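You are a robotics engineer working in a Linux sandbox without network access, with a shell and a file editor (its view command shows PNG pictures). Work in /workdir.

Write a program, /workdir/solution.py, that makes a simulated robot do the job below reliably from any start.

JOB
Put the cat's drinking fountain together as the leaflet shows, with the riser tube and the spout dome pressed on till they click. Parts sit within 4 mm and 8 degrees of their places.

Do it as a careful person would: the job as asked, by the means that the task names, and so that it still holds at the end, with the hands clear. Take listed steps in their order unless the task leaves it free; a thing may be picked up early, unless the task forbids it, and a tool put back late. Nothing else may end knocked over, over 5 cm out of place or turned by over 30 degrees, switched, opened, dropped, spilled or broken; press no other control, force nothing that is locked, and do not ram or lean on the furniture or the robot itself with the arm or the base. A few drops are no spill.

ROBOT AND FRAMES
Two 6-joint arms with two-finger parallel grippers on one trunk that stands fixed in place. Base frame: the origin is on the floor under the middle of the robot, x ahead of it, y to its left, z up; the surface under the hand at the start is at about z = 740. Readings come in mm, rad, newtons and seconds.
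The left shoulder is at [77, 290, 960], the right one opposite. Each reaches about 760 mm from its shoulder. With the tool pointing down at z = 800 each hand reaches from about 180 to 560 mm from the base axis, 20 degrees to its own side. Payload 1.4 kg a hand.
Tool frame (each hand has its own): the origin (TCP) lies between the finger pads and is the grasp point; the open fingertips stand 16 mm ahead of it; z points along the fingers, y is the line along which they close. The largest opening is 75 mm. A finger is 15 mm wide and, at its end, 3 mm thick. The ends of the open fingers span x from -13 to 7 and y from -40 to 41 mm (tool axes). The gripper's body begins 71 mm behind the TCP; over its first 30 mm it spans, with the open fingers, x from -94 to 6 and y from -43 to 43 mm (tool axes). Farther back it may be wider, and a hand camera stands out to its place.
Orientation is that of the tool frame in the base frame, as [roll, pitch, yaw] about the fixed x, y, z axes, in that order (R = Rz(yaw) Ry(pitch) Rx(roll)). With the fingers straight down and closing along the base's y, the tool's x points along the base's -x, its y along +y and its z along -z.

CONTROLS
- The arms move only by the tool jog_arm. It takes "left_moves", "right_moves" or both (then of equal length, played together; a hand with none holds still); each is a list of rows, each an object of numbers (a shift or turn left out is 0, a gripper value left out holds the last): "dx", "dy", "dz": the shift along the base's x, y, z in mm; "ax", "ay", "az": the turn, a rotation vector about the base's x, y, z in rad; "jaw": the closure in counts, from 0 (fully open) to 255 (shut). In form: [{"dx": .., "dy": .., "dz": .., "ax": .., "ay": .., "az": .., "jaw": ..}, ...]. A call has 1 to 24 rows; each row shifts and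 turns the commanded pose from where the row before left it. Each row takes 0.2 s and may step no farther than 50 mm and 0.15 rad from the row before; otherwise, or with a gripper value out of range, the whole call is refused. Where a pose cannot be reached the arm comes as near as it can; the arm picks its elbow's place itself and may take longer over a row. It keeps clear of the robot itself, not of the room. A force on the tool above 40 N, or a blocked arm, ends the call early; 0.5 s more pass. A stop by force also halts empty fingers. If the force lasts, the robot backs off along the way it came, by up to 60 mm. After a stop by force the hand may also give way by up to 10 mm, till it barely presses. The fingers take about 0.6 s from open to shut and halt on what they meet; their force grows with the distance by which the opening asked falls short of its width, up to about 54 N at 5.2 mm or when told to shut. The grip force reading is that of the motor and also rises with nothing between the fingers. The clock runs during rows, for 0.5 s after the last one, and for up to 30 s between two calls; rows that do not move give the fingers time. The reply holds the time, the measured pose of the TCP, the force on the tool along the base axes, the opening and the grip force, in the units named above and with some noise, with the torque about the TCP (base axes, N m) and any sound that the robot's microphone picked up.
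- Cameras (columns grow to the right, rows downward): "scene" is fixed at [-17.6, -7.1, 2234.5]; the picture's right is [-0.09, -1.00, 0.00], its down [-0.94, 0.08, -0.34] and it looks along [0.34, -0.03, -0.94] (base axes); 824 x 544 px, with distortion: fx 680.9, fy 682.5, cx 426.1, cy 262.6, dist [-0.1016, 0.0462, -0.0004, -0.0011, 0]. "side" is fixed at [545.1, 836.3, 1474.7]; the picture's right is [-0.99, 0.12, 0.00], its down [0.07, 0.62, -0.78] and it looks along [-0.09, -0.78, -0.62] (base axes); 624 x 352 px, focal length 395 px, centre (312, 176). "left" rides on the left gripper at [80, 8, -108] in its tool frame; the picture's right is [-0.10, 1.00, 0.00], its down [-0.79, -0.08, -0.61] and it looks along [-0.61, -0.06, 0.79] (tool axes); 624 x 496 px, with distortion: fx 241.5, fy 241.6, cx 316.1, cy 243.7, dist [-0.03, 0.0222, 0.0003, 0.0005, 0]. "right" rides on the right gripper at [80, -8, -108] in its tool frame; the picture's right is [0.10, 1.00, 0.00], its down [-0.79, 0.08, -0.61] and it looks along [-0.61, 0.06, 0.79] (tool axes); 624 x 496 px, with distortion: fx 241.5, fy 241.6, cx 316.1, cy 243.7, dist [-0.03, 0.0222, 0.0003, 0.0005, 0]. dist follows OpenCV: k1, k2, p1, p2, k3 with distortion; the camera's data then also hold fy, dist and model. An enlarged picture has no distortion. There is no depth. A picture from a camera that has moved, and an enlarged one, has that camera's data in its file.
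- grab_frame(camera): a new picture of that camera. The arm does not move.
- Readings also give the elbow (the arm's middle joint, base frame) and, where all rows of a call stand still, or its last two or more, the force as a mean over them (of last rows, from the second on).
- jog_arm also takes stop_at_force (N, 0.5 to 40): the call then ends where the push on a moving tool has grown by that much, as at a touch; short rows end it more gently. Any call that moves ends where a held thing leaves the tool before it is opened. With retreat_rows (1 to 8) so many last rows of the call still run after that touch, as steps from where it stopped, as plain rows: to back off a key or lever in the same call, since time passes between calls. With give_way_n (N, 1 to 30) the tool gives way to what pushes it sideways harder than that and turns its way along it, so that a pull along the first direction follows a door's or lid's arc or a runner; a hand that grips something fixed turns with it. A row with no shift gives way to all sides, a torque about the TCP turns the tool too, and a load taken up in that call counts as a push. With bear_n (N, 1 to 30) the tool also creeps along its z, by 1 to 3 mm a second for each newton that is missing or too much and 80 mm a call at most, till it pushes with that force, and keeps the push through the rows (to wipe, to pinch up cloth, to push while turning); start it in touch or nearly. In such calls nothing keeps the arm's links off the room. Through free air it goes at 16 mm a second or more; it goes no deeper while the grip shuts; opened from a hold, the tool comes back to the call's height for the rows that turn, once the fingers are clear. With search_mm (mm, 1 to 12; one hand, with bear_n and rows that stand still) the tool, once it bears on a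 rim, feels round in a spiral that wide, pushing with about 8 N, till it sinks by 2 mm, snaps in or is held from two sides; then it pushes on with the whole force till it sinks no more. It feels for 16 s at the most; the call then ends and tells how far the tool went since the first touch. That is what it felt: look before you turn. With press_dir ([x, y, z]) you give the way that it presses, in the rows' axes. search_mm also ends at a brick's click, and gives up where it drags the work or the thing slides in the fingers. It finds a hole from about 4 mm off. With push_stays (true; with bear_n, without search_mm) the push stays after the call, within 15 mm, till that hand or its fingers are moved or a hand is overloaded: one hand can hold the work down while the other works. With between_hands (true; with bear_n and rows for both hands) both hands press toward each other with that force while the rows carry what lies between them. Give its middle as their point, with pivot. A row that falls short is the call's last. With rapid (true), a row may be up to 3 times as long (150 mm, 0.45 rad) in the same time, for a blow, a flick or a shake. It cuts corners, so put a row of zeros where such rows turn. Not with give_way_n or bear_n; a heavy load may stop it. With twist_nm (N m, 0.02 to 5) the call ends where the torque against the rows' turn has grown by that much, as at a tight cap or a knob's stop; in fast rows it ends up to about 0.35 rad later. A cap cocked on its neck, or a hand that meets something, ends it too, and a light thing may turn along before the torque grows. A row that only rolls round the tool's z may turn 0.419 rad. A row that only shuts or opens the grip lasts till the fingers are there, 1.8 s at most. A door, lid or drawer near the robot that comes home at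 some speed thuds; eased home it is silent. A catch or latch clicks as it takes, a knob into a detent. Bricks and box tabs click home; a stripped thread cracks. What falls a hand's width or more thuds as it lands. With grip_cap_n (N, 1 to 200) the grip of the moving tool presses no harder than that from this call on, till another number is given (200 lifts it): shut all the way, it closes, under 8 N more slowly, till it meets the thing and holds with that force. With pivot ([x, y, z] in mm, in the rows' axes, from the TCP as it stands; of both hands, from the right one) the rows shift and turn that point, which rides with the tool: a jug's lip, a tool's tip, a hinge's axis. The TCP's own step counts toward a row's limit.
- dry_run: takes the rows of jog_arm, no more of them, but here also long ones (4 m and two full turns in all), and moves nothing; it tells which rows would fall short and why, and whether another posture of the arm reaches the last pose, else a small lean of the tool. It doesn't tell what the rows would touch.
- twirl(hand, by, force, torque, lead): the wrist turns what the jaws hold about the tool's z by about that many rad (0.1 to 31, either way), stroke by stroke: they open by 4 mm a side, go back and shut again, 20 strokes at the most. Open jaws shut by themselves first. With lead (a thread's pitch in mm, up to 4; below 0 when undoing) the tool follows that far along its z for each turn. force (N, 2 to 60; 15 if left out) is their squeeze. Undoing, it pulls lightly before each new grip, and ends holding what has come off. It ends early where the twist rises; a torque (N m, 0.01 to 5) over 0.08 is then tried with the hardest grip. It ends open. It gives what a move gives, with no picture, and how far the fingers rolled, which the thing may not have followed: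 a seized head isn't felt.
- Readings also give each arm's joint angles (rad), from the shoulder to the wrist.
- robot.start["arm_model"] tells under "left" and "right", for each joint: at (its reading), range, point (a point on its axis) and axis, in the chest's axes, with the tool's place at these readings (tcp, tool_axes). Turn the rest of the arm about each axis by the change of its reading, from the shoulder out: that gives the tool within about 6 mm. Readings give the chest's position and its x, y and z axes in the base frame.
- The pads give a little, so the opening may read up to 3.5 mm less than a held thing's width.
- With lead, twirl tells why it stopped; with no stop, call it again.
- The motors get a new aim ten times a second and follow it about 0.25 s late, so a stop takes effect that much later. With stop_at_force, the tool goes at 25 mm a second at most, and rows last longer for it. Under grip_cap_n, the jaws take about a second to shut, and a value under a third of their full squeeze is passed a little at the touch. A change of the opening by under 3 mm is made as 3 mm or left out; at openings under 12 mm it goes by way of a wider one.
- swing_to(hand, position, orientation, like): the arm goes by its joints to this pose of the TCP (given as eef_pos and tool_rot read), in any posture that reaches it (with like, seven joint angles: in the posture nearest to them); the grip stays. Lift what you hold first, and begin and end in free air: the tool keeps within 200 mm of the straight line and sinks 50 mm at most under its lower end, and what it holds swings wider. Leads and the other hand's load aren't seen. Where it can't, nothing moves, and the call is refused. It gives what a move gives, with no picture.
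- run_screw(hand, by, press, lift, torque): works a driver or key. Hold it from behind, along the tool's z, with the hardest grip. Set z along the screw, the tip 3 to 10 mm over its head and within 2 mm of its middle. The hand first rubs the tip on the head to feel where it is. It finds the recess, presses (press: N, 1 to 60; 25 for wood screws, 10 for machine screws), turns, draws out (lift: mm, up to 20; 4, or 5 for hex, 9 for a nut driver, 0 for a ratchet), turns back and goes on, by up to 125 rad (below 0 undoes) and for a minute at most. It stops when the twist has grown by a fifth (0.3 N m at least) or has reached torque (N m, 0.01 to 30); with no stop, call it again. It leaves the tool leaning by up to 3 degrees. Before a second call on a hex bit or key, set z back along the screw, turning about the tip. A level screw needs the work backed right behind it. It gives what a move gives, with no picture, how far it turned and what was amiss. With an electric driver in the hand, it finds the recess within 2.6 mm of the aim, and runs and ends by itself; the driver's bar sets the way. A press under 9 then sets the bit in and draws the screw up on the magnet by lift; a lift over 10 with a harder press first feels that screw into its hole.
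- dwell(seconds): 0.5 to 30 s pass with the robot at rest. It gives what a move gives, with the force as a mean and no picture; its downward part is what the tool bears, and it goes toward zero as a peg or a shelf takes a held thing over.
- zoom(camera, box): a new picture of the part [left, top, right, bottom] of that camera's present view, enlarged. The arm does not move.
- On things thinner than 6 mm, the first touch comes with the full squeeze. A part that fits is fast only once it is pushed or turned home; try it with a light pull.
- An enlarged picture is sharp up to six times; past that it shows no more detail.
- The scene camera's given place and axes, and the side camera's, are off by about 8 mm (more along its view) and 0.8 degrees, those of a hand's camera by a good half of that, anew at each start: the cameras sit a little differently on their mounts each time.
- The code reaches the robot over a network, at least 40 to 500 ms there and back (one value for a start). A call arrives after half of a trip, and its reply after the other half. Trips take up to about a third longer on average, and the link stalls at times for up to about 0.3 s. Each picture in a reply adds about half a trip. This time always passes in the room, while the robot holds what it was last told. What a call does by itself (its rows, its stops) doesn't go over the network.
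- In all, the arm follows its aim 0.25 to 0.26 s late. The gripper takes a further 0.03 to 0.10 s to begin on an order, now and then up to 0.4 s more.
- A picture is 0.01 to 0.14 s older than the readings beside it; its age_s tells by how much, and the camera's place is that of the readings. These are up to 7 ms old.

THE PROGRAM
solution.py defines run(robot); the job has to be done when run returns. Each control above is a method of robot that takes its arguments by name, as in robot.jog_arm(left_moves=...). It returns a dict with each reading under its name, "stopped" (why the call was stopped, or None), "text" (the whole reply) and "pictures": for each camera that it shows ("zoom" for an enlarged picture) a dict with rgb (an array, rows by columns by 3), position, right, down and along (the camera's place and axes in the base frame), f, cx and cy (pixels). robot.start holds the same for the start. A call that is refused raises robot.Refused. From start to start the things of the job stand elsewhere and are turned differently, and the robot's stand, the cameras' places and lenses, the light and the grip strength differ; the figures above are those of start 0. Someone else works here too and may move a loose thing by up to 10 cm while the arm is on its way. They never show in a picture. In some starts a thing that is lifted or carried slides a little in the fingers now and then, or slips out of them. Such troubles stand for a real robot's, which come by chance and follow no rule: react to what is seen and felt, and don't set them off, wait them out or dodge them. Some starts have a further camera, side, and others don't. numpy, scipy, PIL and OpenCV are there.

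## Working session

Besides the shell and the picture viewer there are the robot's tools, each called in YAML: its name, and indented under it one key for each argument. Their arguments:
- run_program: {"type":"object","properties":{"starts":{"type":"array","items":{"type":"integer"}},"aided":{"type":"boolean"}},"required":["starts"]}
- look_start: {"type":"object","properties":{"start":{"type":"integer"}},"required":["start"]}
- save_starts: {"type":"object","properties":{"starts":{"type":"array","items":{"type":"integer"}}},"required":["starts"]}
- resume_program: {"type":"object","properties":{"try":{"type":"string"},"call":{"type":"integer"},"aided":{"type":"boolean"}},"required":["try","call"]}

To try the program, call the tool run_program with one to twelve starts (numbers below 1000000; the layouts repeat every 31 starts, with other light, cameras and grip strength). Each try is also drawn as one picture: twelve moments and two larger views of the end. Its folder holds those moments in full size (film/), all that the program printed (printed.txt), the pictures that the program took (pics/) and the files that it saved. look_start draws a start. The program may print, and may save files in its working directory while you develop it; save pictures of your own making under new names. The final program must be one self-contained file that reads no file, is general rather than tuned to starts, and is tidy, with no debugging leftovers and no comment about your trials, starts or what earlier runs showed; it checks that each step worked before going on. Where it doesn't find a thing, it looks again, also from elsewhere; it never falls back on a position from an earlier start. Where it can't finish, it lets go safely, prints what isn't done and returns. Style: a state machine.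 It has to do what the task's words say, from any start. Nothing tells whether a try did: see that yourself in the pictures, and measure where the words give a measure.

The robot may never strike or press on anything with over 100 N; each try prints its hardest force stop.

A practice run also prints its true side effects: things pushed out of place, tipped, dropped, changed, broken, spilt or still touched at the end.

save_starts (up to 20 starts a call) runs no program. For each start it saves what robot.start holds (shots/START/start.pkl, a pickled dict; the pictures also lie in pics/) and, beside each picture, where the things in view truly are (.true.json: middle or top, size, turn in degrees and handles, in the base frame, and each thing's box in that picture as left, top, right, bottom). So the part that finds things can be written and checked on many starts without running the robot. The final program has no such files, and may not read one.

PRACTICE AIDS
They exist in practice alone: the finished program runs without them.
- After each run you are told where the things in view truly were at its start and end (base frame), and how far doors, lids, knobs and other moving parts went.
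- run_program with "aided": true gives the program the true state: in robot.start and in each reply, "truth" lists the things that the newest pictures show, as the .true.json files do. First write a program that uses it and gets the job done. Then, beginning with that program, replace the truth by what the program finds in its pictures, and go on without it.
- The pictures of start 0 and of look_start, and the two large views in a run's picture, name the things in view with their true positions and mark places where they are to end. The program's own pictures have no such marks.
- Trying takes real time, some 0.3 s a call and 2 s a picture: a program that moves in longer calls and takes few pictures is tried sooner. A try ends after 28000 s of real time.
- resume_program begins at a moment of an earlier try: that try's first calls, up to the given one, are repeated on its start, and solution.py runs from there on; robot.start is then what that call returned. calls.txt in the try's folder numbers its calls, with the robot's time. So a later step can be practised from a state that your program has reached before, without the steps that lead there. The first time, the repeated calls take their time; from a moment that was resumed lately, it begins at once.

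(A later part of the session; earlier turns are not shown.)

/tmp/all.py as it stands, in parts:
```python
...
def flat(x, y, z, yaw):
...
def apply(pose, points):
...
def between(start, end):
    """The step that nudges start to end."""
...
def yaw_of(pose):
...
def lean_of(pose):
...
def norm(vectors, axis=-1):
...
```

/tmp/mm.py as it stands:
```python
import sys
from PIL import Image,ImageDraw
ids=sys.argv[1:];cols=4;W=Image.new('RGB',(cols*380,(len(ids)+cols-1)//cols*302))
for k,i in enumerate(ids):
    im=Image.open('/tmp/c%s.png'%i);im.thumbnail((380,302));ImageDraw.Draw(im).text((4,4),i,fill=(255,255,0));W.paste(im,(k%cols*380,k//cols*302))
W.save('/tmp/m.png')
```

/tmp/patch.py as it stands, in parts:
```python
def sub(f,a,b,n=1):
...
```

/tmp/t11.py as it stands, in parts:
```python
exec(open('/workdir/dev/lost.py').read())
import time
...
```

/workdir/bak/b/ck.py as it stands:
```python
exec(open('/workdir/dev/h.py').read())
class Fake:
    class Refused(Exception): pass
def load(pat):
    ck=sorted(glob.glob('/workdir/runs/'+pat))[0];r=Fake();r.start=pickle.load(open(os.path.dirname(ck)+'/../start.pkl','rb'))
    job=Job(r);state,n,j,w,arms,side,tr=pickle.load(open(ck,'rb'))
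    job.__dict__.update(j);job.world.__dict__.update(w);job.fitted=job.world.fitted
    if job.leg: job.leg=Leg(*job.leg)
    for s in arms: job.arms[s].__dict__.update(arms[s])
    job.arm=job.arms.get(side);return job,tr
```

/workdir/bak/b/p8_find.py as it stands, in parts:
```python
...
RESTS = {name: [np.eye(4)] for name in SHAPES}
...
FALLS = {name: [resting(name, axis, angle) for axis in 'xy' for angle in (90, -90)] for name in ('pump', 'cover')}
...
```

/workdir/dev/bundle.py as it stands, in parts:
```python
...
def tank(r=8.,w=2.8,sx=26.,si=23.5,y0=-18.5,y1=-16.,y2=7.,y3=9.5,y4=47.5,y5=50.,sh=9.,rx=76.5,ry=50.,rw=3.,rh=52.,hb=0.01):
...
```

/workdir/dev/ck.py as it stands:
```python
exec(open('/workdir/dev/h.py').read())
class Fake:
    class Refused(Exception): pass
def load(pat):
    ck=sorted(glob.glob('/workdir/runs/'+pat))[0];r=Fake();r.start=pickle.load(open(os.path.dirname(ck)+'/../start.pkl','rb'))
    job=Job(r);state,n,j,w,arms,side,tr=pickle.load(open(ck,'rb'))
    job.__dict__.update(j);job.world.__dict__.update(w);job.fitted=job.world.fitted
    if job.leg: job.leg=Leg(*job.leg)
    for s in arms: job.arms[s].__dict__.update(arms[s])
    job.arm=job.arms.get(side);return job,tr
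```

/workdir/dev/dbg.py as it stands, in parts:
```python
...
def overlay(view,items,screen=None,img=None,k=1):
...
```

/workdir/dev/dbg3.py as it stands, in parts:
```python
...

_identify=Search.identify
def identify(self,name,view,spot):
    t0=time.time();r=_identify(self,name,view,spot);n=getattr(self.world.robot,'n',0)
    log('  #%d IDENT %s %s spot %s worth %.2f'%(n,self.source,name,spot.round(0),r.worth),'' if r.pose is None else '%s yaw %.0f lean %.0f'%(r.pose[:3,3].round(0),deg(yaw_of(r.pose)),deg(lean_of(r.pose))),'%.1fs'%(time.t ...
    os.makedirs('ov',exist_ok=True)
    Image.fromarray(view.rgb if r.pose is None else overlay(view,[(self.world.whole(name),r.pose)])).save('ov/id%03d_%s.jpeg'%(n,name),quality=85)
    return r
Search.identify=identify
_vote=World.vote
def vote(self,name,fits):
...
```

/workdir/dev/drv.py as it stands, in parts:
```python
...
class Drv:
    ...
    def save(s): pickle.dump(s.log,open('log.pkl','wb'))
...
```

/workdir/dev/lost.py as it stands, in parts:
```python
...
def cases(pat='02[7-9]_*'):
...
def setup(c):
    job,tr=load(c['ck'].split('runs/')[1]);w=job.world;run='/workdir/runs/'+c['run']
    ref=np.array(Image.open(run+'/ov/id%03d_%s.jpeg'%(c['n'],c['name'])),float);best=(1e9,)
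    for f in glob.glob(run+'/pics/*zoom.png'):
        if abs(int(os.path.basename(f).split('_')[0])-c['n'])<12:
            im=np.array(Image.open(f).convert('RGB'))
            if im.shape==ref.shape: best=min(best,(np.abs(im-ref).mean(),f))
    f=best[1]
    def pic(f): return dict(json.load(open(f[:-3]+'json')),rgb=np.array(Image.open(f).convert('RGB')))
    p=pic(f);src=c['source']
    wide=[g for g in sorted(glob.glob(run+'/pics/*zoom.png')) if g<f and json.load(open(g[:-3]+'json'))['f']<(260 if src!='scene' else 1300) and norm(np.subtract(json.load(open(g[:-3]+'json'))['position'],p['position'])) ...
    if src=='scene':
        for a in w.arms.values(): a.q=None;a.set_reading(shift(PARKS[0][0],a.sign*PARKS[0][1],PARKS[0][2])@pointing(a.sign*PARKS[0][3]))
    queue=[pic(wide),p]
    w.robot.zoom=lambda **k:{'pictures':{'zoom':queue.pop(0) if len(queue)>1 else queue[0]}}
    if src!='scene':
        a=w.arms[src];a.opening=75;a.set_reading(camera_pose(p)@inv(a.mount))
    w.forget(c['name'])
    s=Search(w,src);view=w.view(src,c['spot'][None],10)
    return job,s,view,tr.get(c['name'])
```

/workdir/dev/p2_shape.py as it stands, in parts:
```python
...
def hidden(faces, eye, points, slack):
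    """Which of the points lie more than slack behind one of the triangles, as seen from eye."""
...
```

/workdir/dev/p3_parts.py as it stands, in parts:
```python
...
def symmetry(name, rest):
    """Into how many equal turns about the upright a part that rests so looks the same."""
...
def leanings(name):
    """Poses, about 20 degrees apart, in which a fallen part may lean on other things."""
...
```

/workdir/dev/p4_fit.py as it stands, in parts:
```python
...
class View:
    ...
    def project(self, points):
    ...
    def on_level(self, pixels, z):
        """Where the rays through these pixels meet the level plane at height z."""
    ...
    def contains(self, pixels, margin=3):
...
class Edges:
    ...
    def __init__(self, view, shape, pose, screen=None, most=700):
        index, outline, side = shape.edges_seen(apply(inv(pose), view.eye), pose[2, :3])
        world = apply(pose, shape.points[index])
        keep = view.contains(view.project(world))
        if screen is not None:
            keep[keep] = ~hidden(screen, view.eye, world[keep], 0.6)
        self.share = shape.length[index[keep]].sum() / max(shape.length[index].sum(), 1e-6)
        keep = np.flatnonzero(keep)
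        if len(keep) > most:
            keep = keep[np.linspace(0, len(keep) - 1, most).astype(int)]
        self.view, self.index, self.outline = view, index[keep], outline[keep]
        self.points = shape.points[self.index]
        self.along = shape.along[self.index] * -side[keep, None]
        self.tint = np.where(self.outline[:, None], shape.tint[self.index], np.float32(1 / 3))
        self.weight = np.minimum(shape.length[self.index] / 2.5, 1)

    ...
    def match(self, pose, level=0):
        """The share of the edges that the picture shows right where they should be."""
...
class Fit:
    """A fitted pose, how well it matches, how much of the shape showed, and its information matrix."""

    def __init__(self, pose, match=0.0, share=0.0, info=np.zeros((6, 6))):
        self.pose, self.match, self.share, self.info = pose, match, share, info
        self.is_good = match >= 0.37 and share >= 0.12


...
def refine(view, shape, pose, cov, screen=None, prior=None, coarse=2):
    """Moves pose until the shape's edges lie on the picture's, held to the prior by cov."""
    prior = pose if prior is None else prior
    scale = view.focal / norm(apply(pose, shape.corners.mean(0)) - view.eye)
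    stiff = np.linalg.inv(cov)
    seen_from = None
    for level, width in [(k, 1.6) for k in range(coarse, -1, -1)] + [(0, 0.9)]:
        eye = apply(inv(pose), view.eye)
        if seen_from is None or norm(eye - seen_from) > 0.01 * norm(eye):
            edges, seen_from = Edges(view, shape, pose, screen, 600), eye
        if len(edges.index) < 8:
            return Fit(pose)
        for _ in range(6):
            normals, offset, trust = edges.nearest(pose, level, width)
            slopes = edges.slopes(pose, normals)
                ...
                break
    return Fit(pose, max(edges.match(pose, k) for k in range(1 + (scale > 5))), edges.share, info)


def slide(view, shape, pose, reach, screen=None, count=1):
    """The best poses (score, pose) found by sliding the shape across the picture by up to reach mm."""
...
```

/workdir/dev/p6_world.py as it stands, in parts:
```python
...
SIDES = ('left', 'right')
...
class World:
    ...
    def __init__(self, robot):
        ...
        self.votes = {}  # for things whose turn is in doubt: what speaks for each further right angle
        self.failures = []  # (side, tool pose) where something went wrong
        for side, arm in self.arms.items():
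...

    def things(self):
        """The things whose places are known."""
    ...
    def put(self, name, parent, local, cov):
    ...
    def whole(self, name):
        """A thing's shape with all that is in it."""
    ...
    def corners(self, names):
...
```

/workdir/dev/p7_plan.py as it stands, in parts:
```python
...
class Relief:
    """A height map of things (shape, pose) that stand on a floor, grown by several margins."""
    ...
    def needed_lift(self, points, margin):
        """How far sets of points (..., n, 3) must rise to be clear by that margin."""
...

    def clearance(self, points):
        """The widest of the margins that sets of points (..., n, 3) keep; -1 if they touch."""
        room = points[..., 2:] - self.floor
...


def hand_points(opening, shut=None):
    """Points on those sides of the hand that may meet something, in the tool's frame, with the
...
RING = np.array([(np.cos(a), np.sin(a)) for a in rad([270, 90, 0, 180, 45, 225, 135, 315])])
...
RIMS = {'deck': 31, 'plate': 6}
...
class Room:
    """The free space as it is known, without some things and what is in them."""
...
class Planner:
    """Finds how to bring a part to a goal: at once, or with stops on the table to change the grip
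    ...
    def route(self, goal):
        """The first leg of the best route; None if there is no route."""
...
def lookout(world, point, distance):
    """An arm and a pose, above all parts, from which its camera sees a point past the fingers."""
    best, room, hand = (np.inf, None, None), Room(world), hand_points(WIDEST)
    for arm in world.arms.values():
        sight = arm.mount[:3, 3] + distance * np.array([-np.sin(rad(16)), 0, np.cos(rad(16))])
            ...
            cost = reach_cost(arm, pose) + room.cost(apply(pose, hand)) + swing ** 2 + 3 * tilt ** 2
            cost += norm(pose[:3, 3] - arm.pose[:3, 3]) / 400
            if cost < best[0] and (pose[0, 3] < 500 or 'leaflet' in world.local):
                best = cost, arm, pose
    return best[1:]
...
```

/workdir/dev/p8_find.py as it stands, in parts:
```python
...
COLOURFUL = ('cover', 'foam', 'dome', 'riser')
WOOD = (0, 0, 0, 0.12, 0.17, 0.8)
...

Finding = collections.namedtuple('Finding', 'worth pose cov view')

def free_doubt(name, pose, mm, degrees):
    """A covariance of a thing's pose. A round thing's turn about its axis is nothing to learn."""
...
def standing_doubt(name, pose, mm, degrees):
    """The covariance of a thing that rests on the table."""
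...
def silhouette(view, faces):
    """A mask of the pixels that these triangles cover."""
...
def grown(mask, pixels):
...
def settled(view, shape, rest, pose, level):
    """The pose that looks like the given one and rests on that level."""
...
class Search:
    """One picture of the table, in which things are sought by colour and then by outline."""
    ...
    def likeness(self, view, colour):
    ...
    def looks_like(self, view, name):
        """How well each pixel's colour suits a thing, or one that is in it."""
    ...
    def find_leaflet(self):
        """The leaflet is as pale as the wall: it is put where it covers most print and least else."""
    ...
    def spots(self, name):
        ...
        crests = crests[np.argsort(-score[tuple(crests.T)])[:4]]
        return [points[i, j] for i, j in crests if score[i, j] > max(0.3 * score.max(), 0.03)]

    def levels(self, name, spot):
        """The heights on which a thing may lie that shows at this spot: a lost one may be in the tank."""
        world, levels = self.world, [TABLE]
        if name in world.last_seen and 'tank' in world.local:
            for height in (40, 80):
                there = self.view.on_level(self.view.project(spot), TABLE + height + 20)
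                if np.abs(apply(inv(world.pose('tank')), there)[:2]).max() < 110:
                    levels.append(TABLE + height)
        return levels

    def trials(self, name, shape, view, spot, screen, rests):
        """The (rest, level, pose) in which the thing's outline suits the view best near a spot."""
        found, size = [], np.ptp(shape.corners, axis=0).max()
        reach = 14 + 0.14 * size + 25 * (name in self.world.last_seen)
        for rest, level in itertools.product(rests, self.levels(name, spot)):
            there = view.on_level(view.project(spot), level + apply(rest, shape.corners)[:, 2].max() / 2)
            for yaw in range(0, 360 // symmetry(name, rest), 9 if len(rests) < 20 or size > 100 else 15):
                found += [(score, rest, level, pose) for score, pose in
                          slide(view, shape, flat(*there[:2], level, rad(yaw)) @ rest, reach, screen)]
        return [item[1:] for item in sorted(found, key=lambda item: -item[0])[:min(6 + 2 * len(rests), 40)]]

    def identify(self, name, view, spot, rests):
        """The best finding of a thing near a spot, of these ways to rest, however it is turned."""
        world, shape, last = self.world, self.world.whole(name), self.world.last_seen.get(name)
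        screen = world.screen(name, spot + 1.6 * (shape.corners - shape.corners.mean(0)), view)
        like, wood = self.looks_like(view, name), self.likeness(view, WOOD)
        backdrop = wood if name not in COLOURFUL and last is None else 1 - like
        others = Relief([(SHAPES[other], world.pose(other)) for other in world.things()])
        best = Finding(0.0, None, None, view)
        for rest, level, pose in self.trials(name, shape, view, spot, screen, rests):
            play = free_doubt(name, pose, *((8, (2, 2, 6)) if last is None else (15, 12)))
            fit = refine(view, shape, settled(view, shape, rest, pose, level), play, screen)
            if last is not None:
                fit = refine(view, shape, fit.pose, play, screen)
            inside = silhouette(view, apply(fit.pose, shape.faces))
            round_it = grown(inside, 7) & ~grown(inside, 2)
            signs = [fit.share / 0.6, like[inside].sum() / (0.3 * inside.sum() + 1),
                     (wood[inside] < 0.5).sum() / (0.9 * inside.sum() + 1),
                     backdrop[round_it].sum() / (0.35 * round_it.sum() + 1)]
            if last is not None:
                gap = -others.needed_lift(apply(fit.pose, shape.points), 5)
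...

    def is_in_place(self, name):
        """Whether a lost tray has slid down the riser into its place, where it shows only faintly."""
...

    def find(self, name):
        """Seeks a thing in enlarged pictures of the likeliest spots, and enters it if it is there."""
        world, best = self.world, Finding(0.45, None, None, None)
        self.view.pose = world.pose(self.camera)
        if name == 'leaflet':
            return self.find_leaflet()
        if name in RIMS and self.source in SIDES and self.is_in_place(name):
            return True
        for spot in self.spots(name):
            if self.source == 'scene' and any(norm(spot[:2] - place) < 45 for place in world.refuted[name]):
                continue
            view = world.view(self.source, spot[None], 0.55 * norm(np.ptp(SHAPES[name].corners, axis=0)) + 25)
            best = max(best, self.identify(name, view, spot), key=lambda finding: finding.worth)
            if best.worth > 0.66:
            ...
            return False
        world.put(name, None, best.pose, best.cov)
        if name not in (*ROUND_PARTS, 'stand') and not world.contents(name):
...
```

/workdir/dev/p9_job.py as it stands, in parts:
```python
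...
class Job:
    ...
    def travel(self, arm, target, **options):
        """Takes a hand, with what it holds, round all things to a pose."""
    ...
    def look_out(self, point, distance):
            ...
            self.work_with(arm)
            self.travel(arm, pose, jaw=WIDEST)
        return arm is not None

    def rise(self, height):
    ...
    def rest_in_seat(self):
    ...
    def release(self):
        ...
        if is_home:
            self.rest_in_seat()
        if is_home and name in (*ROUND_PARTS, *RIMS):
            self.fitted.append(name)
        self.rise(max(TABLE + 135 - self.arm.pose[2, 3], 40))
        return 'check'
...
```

View /tmp/m.png

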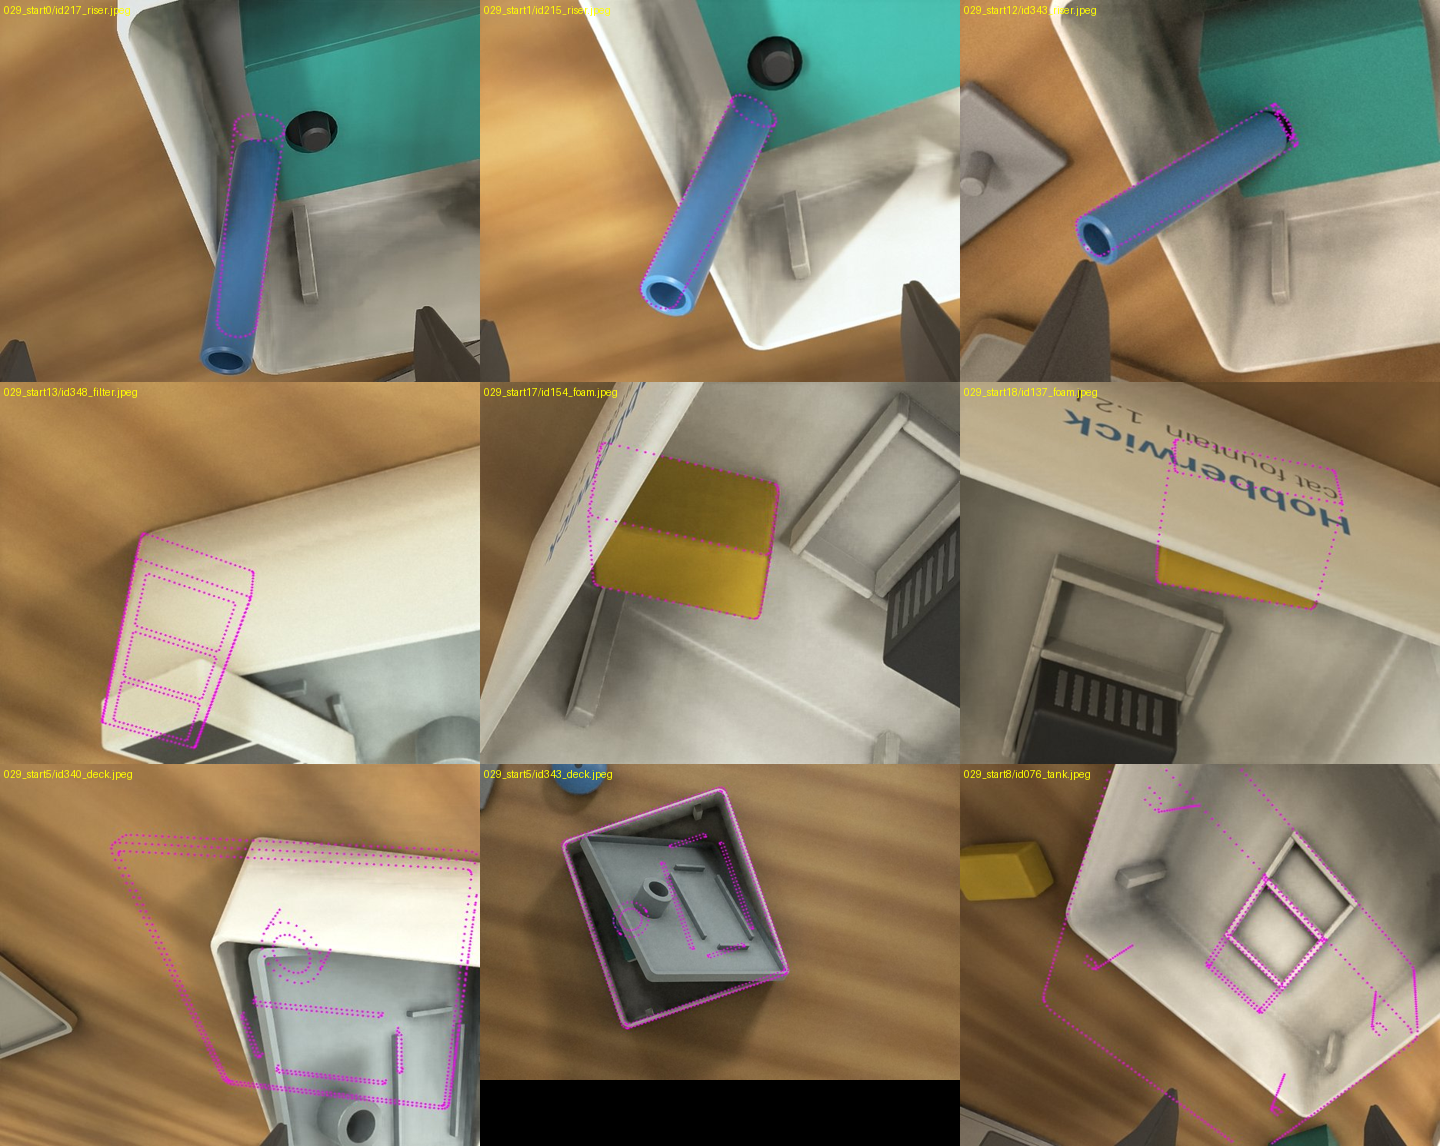

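```bash
cd /workdir; python - <<'E'
s=open('dev/lost.py').read()
a=s.index('    wide=[');b=s.index("    if src=='scene':")
s=s[:a]+"""    J=[(json.load(open(g[:-3]+'json')),g) for g in glob.glob(run+'/pics/*zoom.png') if -25<int(os.path.basename(g).split('_')[0])-int(os.path.basename(f).split('_')[0])<0]
    wide=min((round(j['f'],-1),-int(os.path.basename(g).split('_')[0]),g) for j,g in J if norm(np.subtract(j['position'],p['position']))<2)[2]
"""+s[b:]
open('dev/lost.py','w').write(s)
E
export OMP_NUM_THREADS=1; (python /tmp/t11.py x 141 145 266 364 525 587 736 741 > /tmp/o1 2>&1 & python /tmp/t11.py x 144 368 589 591 682 683 737 743 > /tmp/o2 2>&1; wait); cat /tmp/o1 /tmp/o2; python /tmp/mm.py 141 145 266 364 525 587 736 741 144 368 589 591 682 683 737 743
```

```text
Traceback (most recent call last):
  File "/tmp/t11.py", line 5, in <module>
    c=C[i];job,s,view,tr=setup(c);name=c['name'];line='%d %s %s %s true tilt %s c %s |'%(i,c['run'][4:],c['source'],name,tr['tilt'],tr['centre']);best=None
                         ~~~~~^^^
  File "<string>", line 26, in setup
ValueError: min() iterable argument is empty
Traceback (most recent call last):
  File "/tmp/t11.py", line 5, in <module>
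    c=C[i];job,s,view,tr=setup(c);name=c['name'];line='%d %s %s %s true tilt %s c %s |'%(i,c['run'][4:],c['source'],name,tr['tilt'],tr['centre']);best=None
                         ~~~~~^^^
  File "<string>", line 26, in setup
ValueError: min() iterable argument is emptyTraceback (most recent call last):
  File "/tmp/mm.py", line 5, in <module>
    im=Image.open('/tmp/c%s.png'%i);im.thumbnail((380,302));ImageDraw.Draw(im).text((4,4),i,fill=(255,255,0));W.paste(im,(k%cols*380,k//cols*302))
    fp = builtins.open(filename, "rb")
FileNotFoundError: [Errno 2] No such file or directory: '/tmp/c141.png'
```

```bash
cd /workdir; ls runs/029_start0/pics | grep png | tr '\n' ' ' | cut -c1-1500; echo; sed -n 205,225p runs/029_start0/calls.txt | tr '\n' ';'; wc -l runs/029_start0/calls.txt; grep -c zoom runs/029_start0/calls.txt
```

```text
000_left.png 000_right.png 000_scene.png 000_side.png 002_zoom.png 004_zoom.png 006_zoom.png 009_zoom.png 013_zoom.png 014_zoom.png 015_zoom.png 016_zoom.png 017_zoom.png 018_zoom.png 019_zoom.png 021_zoom.png 022_zoom.png 023_zoom.png 025_zoom.png 026_zoom.png 027_zoom.png 030_zoom.png 031_zoom.png 033_zoom.png 037_zoom.png 040_zoom.png 041_zoom.png 042_zoom.png 043_zoom.png 047_zoom.png 048_zoom.png 050_zoom.png 053_zoom.png 055_zoom.png 057_zoom.png 061_zoom.png 064_zoom.png 071_zoom.png 074_zoom.png 076_zoom.png 078_zoom.png 082_zoom.png 093_zoom.png 094_zoom.png 097_zoom.png 099_zoom.png 102_zoom.png 104_zoom.png 107_zoom.png 110_zoom.png 117_zoom.png 119_zoom.png 122_zoom.png 126_zoom.png 129_zoom.png 132_zoom.png 134_zoom.png 138_zoom.png 143_zoom.png 146_zoom.png 148_zoom.png 150_zoom.png 153_zoom.png 157_zoom.png 159_zoom.png 161_zoom.png 163_zoom.png 166_zoom.png 171_zoom.png 177_zoom.png 179_zoom.png 181_zoom.png 185_zoom.png 188_zoom.png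 191_zoom.png 198_zoom.png 202_zoom.png 204_zoom.png 206_zoom.png 209_zoom.png 211_zoom.png 214_zoom.png 216_zoom.png 218_zoom.png 220_zoom.png 223_zoom.png 229_zoom.png 231_zoom.png 233_zoom.png 236_zoom.png 239_zoom.png 249_zoom.png 250_zoom.png 251_zoom.png 254_zoom.png 

205 318.2 s jog_arm;206 319.6 s jog_arm;207 319.7 s zoom;208 324.3 s jog_arm;209 325.5 s jog_arm;210 326.5 s jog_arm;211 327.8 s jog_arm;212 328.6 s jog_arm;213 329.8 s jog_arm;214 330.8 s jog_arm;215 334.3 s jog_arm;216 334.4 s zoom;217 335.9 s zoom;218 337.6 s zoom;219 341.6 s jog_arm;220 341.6 s zoom;221 374.0 s jog_arm;221 runs/029_start0/calls.txt
91
```

```bash
cd /workdir; python - <<'E'
s=open('dev/lost.py').read()
a=s.index('    ref=np.array');b=s.index("    def pic(f)")
s=s[:a]+"""    pics=sorted(glob.glob(run+'/pics/*zoom.png'),key=lambda g:int(os.path.basename(g).split('_')[0]))
    k=sum(1 for l in open(run+'/calls.txt') if 'zoom' in l and int(l.split()[0])<=c['n'])-1;f=pics[k]
"""+s[b:]
a=s.index('    J=[');b=s.index("    if src=='scene':")
s=s[:a]+"""    J=[(json.load(open(pics[i][:-3]+'json')),i) for i in range(max(k-25,0),k)]
    wide=pics[-min((round(j['f'],-1),-i) for j,i in J if norm(np.subtract(j['position'],p['position']))<2)[1]]
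"""+s[b:]
open('dev/lost.py','w').write(s)
E
export OMP_NUM_THREADS=1; (python /tmp/t11.py x 141 145 266 364 525 587 736 741 > /tmp/o1 2>&1 & python /tmp/t11.py x 144 368 589 591 682 683 737 743 > /tmp/o2 2>&1; wait); cat /tmp/o1 /tmp/o2; python /tmp/mm.py 141 145 266 364 525 587 736 741 144 368 589 591 682 683 737 743
```

```text
141 start0 left riser true tilt 11 c [519.0, 76.0, 825.0] | 0.44 lean 90 d[ 99 -47 -77] 1s; 0.66 lean 10 d[-5 14 -2] 3s;
145 start1 scene riser true tilt 19 c [408.0, 199.0, 825.0] | 0.11 lean 87 d[-19  26  14] 1s; 0.59 lean 21 d[-21   8 -40] 3s;
266 start12 left riser true tilt 37 c [409.0, -14.0, 820.0] | 0.40 lean 92 d[  9 -21 -18] 1s; 0.64 lean 37 d[ 2 -4 -2] 3s;
364 start13 right filter true tilt 19 c [450.0, -52.0, 823.0] | 0.27 lean 5 d[ 15  -8 -27] 1s; 0.55 lean 58 d[-51  -1 -51] 12s;
525 start16 right riser true tilt 39 c [452.0, -10.0, 819.0] | 0.30 lean 74 d[-16  -1   8] 1s; 0.56 lean 40 d[ 0  4 -1] 3s;
587 start17 right foam true tilt 180 c [556.0, -47.0, 759.0] | 0.47 lean 4 d[ 9  7 -8] 2s; 0.58 lean 101 d[ 5  5 -2] 11s;
736 start7 left cover true tilt 162 c [493.0, 267.0, 776.0] | 0.53 lean 163 d[-6  0 -2] 3s; 0.35 lean 20 d[-6  0 -1] 16s;
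741 start7 left cover true tilt 180 c [351.0, 126.0, 760.0] | 0.76 lean 0 d[-7  0  0] 3s; 0.75 lean 180 d[-7  0  0] 18s;
144 start1 left riser true tilt 19 c [408.0, 199.0, 825.0] | 0.33 lean 86 d[ 44 -28 -68] 1s; 0.65 lean 19 d[-6 -1  0] 3s;
368 start13 scene filter true tilt 19 c [450.0, -52.0, 823.0] | 0.79 lean 19 d[ 3 15 -3] 1s; 0.83 lean 18 d[ 2 15 -6] 16s;
589 start18 left foam true tilt 0 c [394.0, 71.0, 759.0] | 0.16 lean 2 d[ 0  9 -4] 2s; 0.36 lean 31 d[ 6  5 -7] 10s;
591 start18 right riser true tilt 18 c [413.0, -50.0, 825.0] | 0.37 lean 93 d[ 46  38 -79] 1s; 0.70 lean 18 d[ 0 12  0] 3s;
682 start5 right deck true tilt 51 c [529.0, -4.0, 836.0] | 0.11 lean 19 d[ 20 -44 -89] 2s; 0.18 lean 57 d[-50 -90 -32] 26s;
683 start5 scene deck true tilt 51 c [529.0, -4.0, 836.0] | 0.44 lean 2 d[  1 -21  56] 2s; 0.48 lean 51 d[ -7 -17 -34] 27s;
737 start7 scene cover true tilt 162 c [493.0, 267.0, 776.0] | 0.67 lean 162 d[-7  0 -2] 3s; 0.66 lean 162 d[-7  0 -2] 16s;
743 start8 right tank true tilt 13 c [291.0, -85.0, 801.0] | 0.79 lean 13 d[-4 -4  1] 1s; 0.79 lean 13 d[-4 -4  1] 3s;
```

View /tmp/m.png

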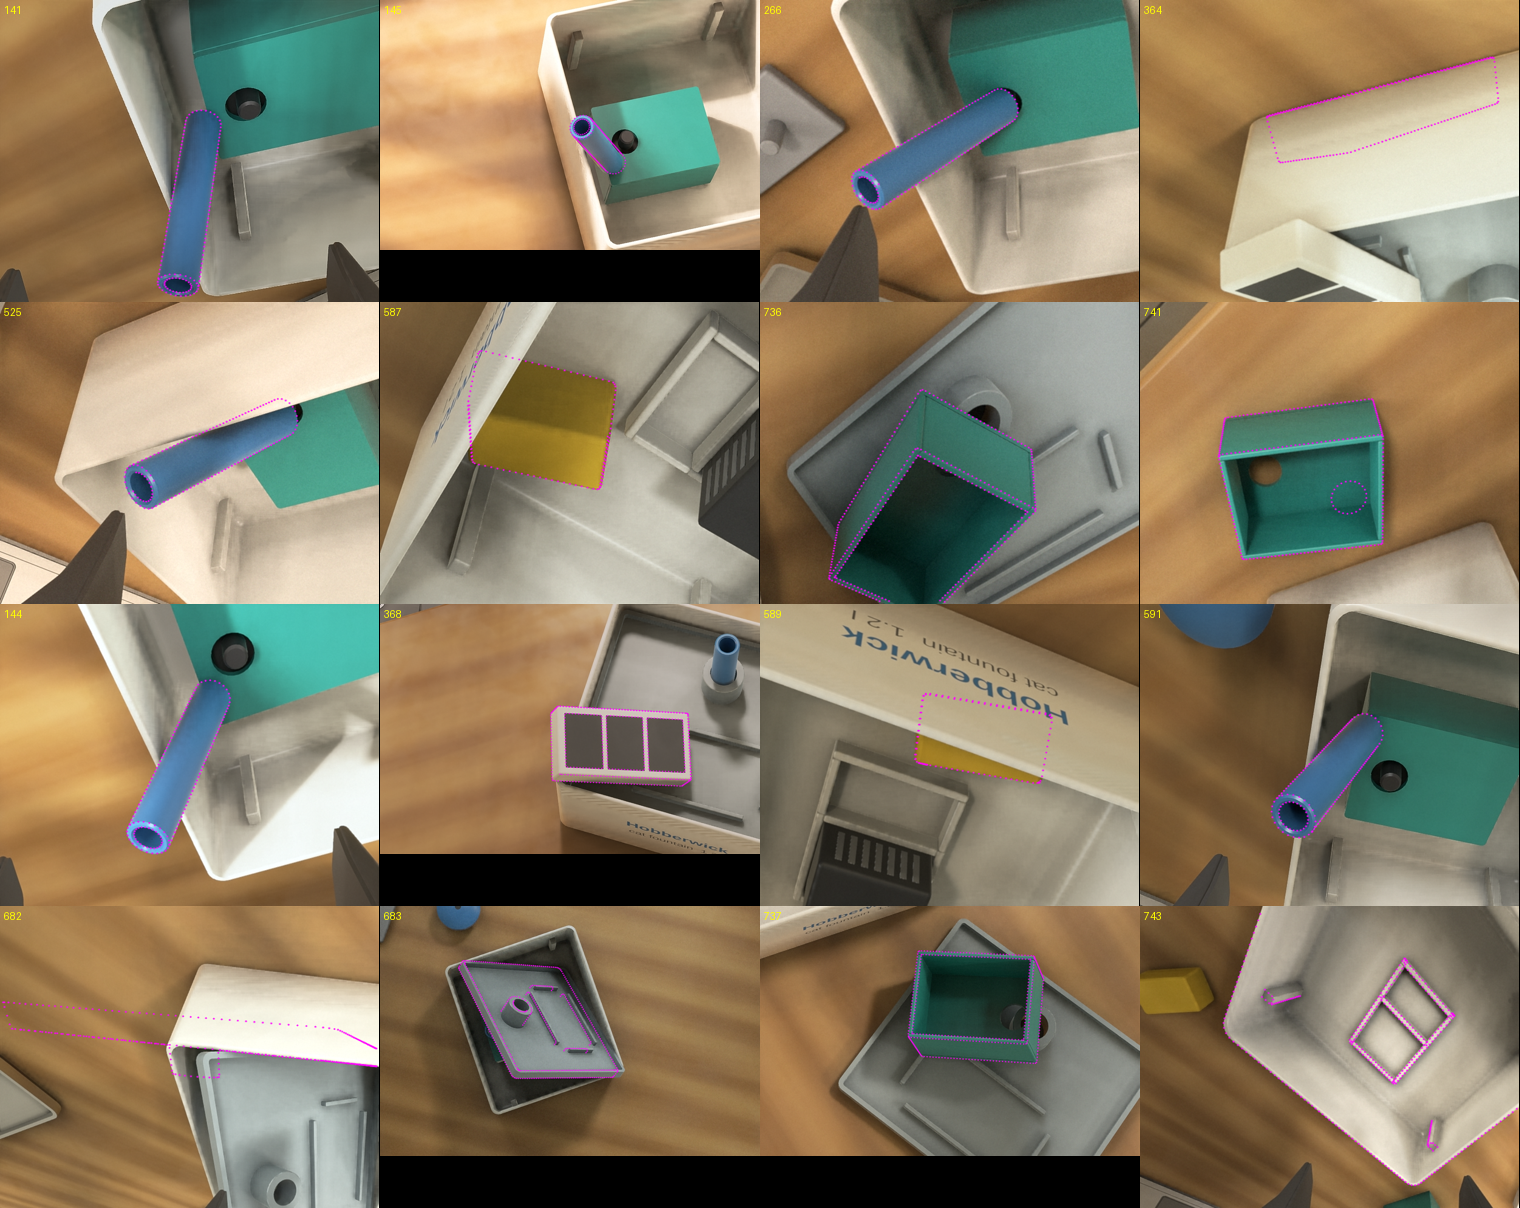

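```bash
cd /workdir; cat > /tmp/e2.py <<'E'
exec(open('/tmp/patch.py').read())
sub('p4_fit.py','''        self.share = shape.length[index[keep]].sum() / max(shape.length[index].sum(), 1e-6)
''','''        self.length = shape.length[index[keep]].sum()
        self.share = self.length / max(shape.length[index].sum(), 1e-6)
''')
sub('p4_fit.py','''    """A fitted pose, how well it matches, how much of the shape showed, and its information matrix."""

    def __init__(self, pose, match=0.0, share=0.0, info=np.zeros((6, 6))):
        self.pose, self.match, self.share, self.info = pose, match, share, info
''','''    """A fitted pose, how well it matches, what share and length of the shape's edges showed, and its
    information matrix."""

    def __init__(self, pose, match=0.0, share=0.0, length=0.0, info=np.zeros((6, 6))):
        self.pose, self.match, self.share, self.length, self.info = pose, match, share, length, info
''')
sub('p4_fit.py','''    return Fit(pose, max(edges.match(pose, k) for k in range(1 + (scale > 5))), edges.share, info)''',
'''    return Fit(pose, max(edges.match(pose, k) for k in range(1 + (scale > 5))), edges.share, edges.length, info)''')
s=open('/workdir/dev/p8_find.py').read()
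a=s.index('    def levels(self, name, spot):');b=s.index('    def is_in_place(self, name):')
new='''    def levels(self, name, spot):
        """The heights on which a thing may lie that shows at this spot: a lost one may be in the tank."""
        world, levels = self.world, [TABLE]
        if name in world.last_seen and 'tank' in world.local:
            for height in (40, 80):
                there = self.view.on_level(self.view.project(spot), TABLE + height + 20)
                if np.abs(apply(inv(world.pose('tank')), there)[:2]).max() < 110:
                    levels.append(TABLE + height)
        return levels

    def trials(self, name, shape, view, spot, screen, rests):
        """The (rest, level, pose) in which the thing's outline suits the view best near a spot."""
        found, size = [], np.ptp(shape.corners, axis=0).max()
        reach = 14 + 0.14 * size + 30 * (name in self.world.last_seen)
        for rest, level in itertools.product(rests, self.levels(name, spot)):
            there = view.on_level(view.project(spot), level + apply(rest, shape.corners)[:, 2].max() / 2)
            for yaw in range(0, 360 // symmetry(name, rest), 9 if len(rests) < 20 or size > 100 else 15):
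                found += [(score, rest, level, pose) for score, pose in
                          slide(view, shape, flat(*there[:2], level, rad(yaw)) @ rest, reach, screen)]
        return [item[1:] for item in sorted(found, key=lambda item: -item[0])[:min(4 + 4 * len(rests), 40)]]

    def identify(self, name, view, spot, rests):
        """Findings of a thing near a spot, in these ways to rest, however it is turned."""
        world, shape, last = self.world, self.world.whole(name), self.world.last_seen.get(name)
        screen = world.screen(name, spot + 1.6 * (shape.corners - shape.corners.mean(0)), view)
        like, wood = self.looks_like(view, name), self.likeness(view, WOOD)
        backdrop = wood if name not in COLOURFUL and last is None else 1 - like
        below = Relief([(SHAPES[other], world.pose(other)) for other in world.things() if other != 'riser'])
        for rest, level, pose in self.trials(name, shape, view, spot, screen, rests):
            play = free_doubt(name, pose, *((8, (2, 2, 6)) if last is None else (15, 12)))
            fit = refine(view, shape, settled(view, shape, rest, pose, level), play, screen)
            if last is not None:
                fit = refine(view, shape, fit.pose, play, screen)
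            inside = silhouette(view, apply(fit.pose, shape.faces))
            round_it = grown(inside, 7) & ~grown(inside, 2)
            signs = [fit.share / 0.6, like[inside].sum() / (0.3 * inside.sum() + 1),
                     (wood[inside] < 0.5).sum() / (0.9 * inside.sum() + 1),
                     backdrop[round_it].sum() / (0.35 * round_it.sum() + 1)]
            if last is not None:
                signs += [1 - 0.02 * norm(between(last, fit.pose)[3:]),
                          max(1.1 - below.misfit(apply(fit.pose, shape.points)) / 70, 0.5)]
            yield Finding(fit.match * np.minimum(signs, 1).prod(), fit.length,
                          *self.estimate(name, view, fit.pose, below), view)

    def estimate(self, name, view, seen, below):
        """A thing's pose and its doubt: on the table if it seems to rest there, else as it was seen."""
        is_lost = name in self.world.last_seen
        rest = max(RESTS[name] + FALLS[name] * is_lost, key=lambda rest: rest[2, :3] @ seen[2, :3])
        pose = settled(view, self.world.whole(name), rest, seen, TABLE)
        off, footprint = between(pose, seen), apply(pose, SHAPES[name].corners) * (1, 1, 0) + (0, 0, TABLE)
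        if is_lost and (norm(off[:3]) > 15 or norm(off[3:]) > rad(7) or below.needed_lift(footprint, 0) > 2):
            return seen, free_doubt(name, seen, 25, 10)
        return pose, standing_doubt(name, pose, 30, 10)

    def findings(self, name):
        """Findings in enlarged pictures of the likeliest spots, till there is a convincing one."""
        world, found, last = self.world, [], self.world.last_seen.get(name)
        for spot in self.spots(name):
            if self.source == 'scene' and any(norm(spot[:2] - place) < 45 for place in world.refuted[name]):
                continue
            ray = [self.view.on_level(self.view.project(spot), z + 20) for z in self.levels(name, spot)]
            margin = 0.55 * norm(np.ptp(SHAPES[name].corners, axis=0)) + (25 if last is None else 35)
            view = world.view(self.source, np.array(ray), margin)
            stages = [RESTS[name]] if last is None else [RESTS[name] + FALLS[name]]
            for rests in stages + [leanings(name)] * (last is not None and norm(spot[:2] - last[:2, 3]) < 200):
                found += self.identify(name, view, spot, rests)
                if any(finding.worth > 0.66 for finding in found):
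                    return found
        return found

'''
s=s[:a]+new+s[b:]
a=s.index('    def find(self, name):');b=s.index("        world.put(name, None, best.pose, best.cov)")
s=s[:a]+'''    def find(self, name):
        """Seeks a thing, and enters it if it is there. Of two good fits, the one that explains more wins."""
        world = self.world
        self.view.pose = world.pose(self.camera)
        if name == 'leaflet':
            return self.find_leaflet()
        if name in RIMS and self.source in SIDES and self.is_in_place(name):
            return True
        found = [finding for finding in self.findings(name) if finding.worth > 0.45]
        if not found:
            return False
        best = max(found, key=lambda finding: finding.worth * finding.length ** 0.3)
'''+s[b:]
s=s.replace("'worth pose cov view'","'worth length pose cov view'")
open('/workdir/dev/p8_find.py','w').write(s)
sub('p8_find.py','''        return [points[i, j] for i, j in crests if score[i, j] > max(0.3 * score.max(), 0.03)]
''','''        spots = [points[i, j] for i, j in crests if score[i, j] > max(0.3 * score.max(), 0.03)]
        if is_lost and is_plain:
            beneath = np.minimum(apply(world.last_seen[name], SHAPES[name].corners).mean(0), (np.inf, np.inf, TABLE + 85))
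            spots = [beneath] * int(view.contains(view.project(beneath))) + spots
        return spots
''')
sub('p7_plan.py','''    def clearance(self, points):
        """The widest of''','''    def misfit(self, points):
        """By how far a body with these points floats or is sunk in, even if it is a little farther aside."""
        lifts = self.needed_lift(points + np.array(list(itertools.product((-10, 0, 10), (-10, 0, 10), [0])))[:, None], 0)
        return max(lifts.min(), -lifts.max())

    def clearance(self, points):
        """The widest of''')
sub('p7_plan.py','''    """An arm and a pose, above all parts, from which its camera sees a point past the fingers."""
    best, room, hand = (np.inf, None, None), Room(world), hand_points(WIDEST)
''','''    """An arm and a pose, above all parts, from which its camera sees a point past the fingers and
    the tank's wall; rather one from which it has not looked before."""
    best, room, hand = (np.inf, None, None), Room(world), hand_points(WIDEST)
    wall = apply(world.pose('tank'), SHAPES['tank'].faces) if 'tank' in world.local else np.zeros((0, 3, 3))
''')
sub('p7_plan.py','''            cost += norm(pose[:3, 3] - arm.pose[:3, 3]) / 400
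''','''            eye = apply(pose, arm.mount[:3, 3])
            cost += norm(pose[:3, 3] - arm.pose[:3, 3]) / 400 + sum(norm(eye - used) < 70 for used in world.lookouts)
            cost += 2 * hidden(wall, eye, point + 15 * np.c_[RING, np.zeros(8)], 5).mean()
''')
sub('p6_world.py','''        self.failures = []''','''        self.lookouts = []  # where the hands' cameras have looked from since the last part went in
        self.failures = []''')
sub('p9_job.py','''            self.travel(arm, pose, jaw=WIDEST)
''','''            self.travel(arm, pose, jaw=WIDEST)
            self.world.lookouts.append(apply(pose, arm.mount[:3, 3]))
''')
sub('p9_job.py','''        self.rest_in_seat()
        world.votes.pop(name, None)
''','''        self.rest_in_seat()
        world.lookouts.clear()
        world.votes.pop(name, None)
''')
E
python /tmp/e2.py
python - <<'E'
s=open('/workdir/dev/dbg3.py').read()
a=s.index('_identify=Search.identify');b=s.index('Search.identify=identify')
s=s[:a]+'''_identify=Search.identify
def identify(self,name,view,spot,rests):
    t0=time.time();R=list(_identify(self,name,view,spot,rests));n=getattr(self.world.robot,'n',0)
    r=max(R,key=lambda f:f.worth*f.length**.3) if R else Finding(0,0,None,None,view)
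    log('  #%d IDENT %s %s spot %s worth %.2f'%(n,self.source,name,spot.round(0),r.worth),'' if r.pose is None else '%s yaw %.0f lean %.0f'%(r.pose[:3,3].round(0),deg(yaw_of(r.pose)),deg(lean_of(r.pose))),'%.1fs'%(time.time()-t0))
    os.makedirs('ov',exist_ok=True)
    Image.fromarray(view.rgb if r.pose is None else overlay(view,[(self.world.whole(name),r.pose)])).save('ov/id%03d_%s.jpeg'%(n,name),quality=85)
    return R
'''+s[b:]
open('/workdir/dev/dbg3.py','w').write(s)
E
cat > /tmp/t11.py <<'E'
exec(open('/workdir/dev/lost.py').read())
import time
C=cases();ims=[]
for i in map(int,sys.argv[2:]):
    c=C[i];job,s,view,tr=setup(c);name=c['name'];line='%d %s %s %s true tilt %s |'%(i,c['run'][4:],c['source'],name,tr['tilt']);F=[];w=job.world
    for rests in(RESTS[name]+FALLS[name],leanings(name)):
        t0=time.time();R=list(s.identify(name,view,c['spot'],rests));F+=R
        if R:
            r=max(R,key=lambda f:f.worth*f.length**.3)
            co=apply(r.pose,SHAPES[name].corners);line+=' %.2f/%.0f lean %.0f d%s %.0fs;'%(r.worth,r.length,deg(lean_of(r.pose)),((co.min(0)+co.max(0))/2-tr['centre']).round().astype(int),time.time()-t0)
        if any(f.worth>.66 for f in F): break
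    best=max(F,key=lambda f:f.worth*f.length**.3)
    if sys.argv[1]=='p' and best.worth>.45 and name!='tank':
        w.put(name,None,best.pose,best.cov);t0=time.time()
        for th in(False,True):
            leg=Planner(w,name,thorough=th).route(w.pose('tank')@PLACES[name])
            if leg: break
        line+=' ROUTE %s %.0fs'%(leg and (th,leg.side,leg.final,'tool lean %.0f'%(180-deg(lean_of(best.pose@leg.take)))),time.time()-t0)
    print(line,flush=True)
    im=Image.fromarray(overlay(view,[(SHAPES[name],best.pose)]) if best else view.rgb);im.save('/tmp/c%d.png'%i)
E
export OMP_NUM_THREADS=1; (python /tmp/t11.py p 141 145 266 364 525 587 736 741 805 806 90 590 801 > /tmp/o1 2>&1 & python /tmp/t11.py p 144 368 589 591 683 737 235 233 734 735 800 802 803 362 > /tmp/o2 2>&1; wait); cat /tmp/o1 /tmp/o2
```

```text
141 start0 left riser true tilt 11 | 0.38/237 lean 93 d[-14  17  11] 2s; 0.73/262 lean 10 d[-4 13 -2] 3s; ROUTE (False, 'left', np.True_, 'tool lean 25') 0s
145 start1 scene riser true tilt 19 | 0.11/237 lean 87 d[-19  26  14] 1s; 0.59/278 lean 19 d[-1 -4 15] 4s; ROUTE (False, 'left', np.True_, 'tool lean 13') 0s
266 start12 left riser true tilt 37 | 0.30/214 lean 95 d[ 1 -9 -1] 2s; 0.66/237 lean 37 d[ 2 -4 -2] 4s; ROUTE (False, 'left', np.True_, 'tool lean 13') 0s
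364 start13 right filter true tilt 19 | 0.14/615 lean 5 d[ 15  -8 -27] 1s; 0.48/436 lean 58 d[-59 -15 -25] 14s; ROUTE None 1s
525 start16 right riser true tilt 39 | 0.31/192 lean 89 d[ 24  15 -19] 2s; 0.58/198 lean 40 d[ 0  4 -1] 3s; ROUTE (False, 'right', np.True_, 'tool lean 64') 0s
587 start17 right foam true tilt 180 | 0.47/157 lean 4 d[ 9  7 -8] 2s; 0.59/217 lean 91 d[-53 -11  68] 12s; ROUTE None 2s
736 start7 left cover true tilt 162 | 0.22/664 lean 166 d[ -6   4 -19] 4s; 0.56/649 lean 163 d[-6  0 -2] 17s; ROUTE (True, 'left', np.False_, 'tool lean 39') 3s
741 start7 left cover true tilt 180 | 0.81/671 lean 180 d[-7  0  0] 4s; ROUTE (True, 'left', np.False_, 'tool lean 35') 3s
805 start8 left cover true tilt 0 | 0.84/361 lean 0 d[-1 -7  0] 3s; ROUTE (False, 'left', np.False_, 'tool lean 12') 0s
806 start8 left cover true tilt 0 | 0.85/434 lean 0 d[-1 -7  0] 3s; ROUTE (False, 'left', np.False_, 'tool lean 12') 1s
90 start4 left pump true tilt 0 | 0.61/397 lean 1 d[-4 -2 -1] 5s; 0.61/397 lean 1 d[-4 -2 -1] 36s; ROUTE (False, 'left', np.True_, 'tool lean 1') 1s
590 start18 scene foam true tilt 0 | 0.77/310 lean 2 d[ 1  8 11] 2s; ROUTE (False, 'left', np.False_, 'tool lean 2') 0s
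801 start8 right foam true tilt 18 | 0.55/241 lean 17 d[ 0 -6 -7] 2s; 0.61/227 lean 19 d[ 0 -5 -7] 11s; ROUTE (False, 'left', np.True_, 'tool lean 42') 0s
144 start1 left riser true tilt 19 | 0.33/237 lean 94 d[-16   2  15] 2s; 0.66/274 lean 19 d[-6 -1 -1] 3s; ROUTE (False, 'left', np.True_, 'tool lean 8') 0s
368 start13 scene filter true tilt 19 | 0.80/869 lean 19 d[ 3 15 -3] 1s; ROUTE (False, 'right', np.True_, 'tool lean 5') 0s
589 start18 left foam true tilt 0 | 0.16/71 lean 2 d[ 0  9 -4] 3s; 0.35/112 lean 31 d[ 6  5 -7] 11s;
591 start18 right riser true tilt 18 | 0.26/237 lean 94 d[-13  10   7] 2s; 0.70/274 lean 18 d[ 0 12  0] 4s; ROUTE (False, 'right', np.True_, 'tool lean 10') 0s
683 start5 scene deck true tilt 51 | 0.27/1991 lean 2 d[  1 -21  56] 2s; 0.36/1609 lean 39 d[ -7 -13  25] 33s;
737 start7 scene cover true tilt 162 | 0.71/722 lean 162 d[-7  0 -2] 4s; ROUTE (True, 'left', np.False_, 'tool lean 44') 3s
235 start12 left cover true tilt 90 | 0.59/312 lean 90 d[ 3 -3 -1] 6s; 0.73/308 lean 90 d[ 3 -3 -2] 44s; ROUTE (True, 'right', np.False_, 'tool lean 40') 3s
233 start12 left foam true tilt 0 | 0.65/236 lean 0 d[ 4 -2 -2] 2s; 0.65/236 lean 0 d[ 4 -2 -2] 11s; ROUTE (False, 'left', np.True_, 'tool lean 24') 0s
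734 start6 right dome true tilt 53 | 0.82/206 lean 53 d[-15  -2   4] 2s; ROUTE (True, 'right', np.False_, 'tool lean 3') 7s
735 start6 right dome true tilt 53 | 0.85/206 lean 53 d[-16  -8   2] 1s; ROUTE (False, 'right', np.True_, 'tool lean 53') 0s
800 start8 right pump true tilt 151 | 0.72/271 lean 152 d[ -4 -11   5] 3s; ROUTE (True, 'right', np.False_, 'tool lean 37') 8s
802 start8 left foam true tilt 0 | 0.65/224 lean 3 d[-3 -8 -1] 2s; 0.65/224 lean 3 d[-3 -8 -1] 11s; ROUTE (False, 'right', np.False_, 'tool lean 39') 0s
803 start8 scene foam true tilt 0 | 0.78/237 lean 2 d[-5 -5 -2] 3s; ROUTE (False, 'right', np.False_, 'tool lean 12') 0s
362 start13 right riser true tilt 90 | 0.82/197 lean 90 d[10 13  0] 1s; ROUTE (True, 'right', np.False_, 'tool lean 35') 10s
```

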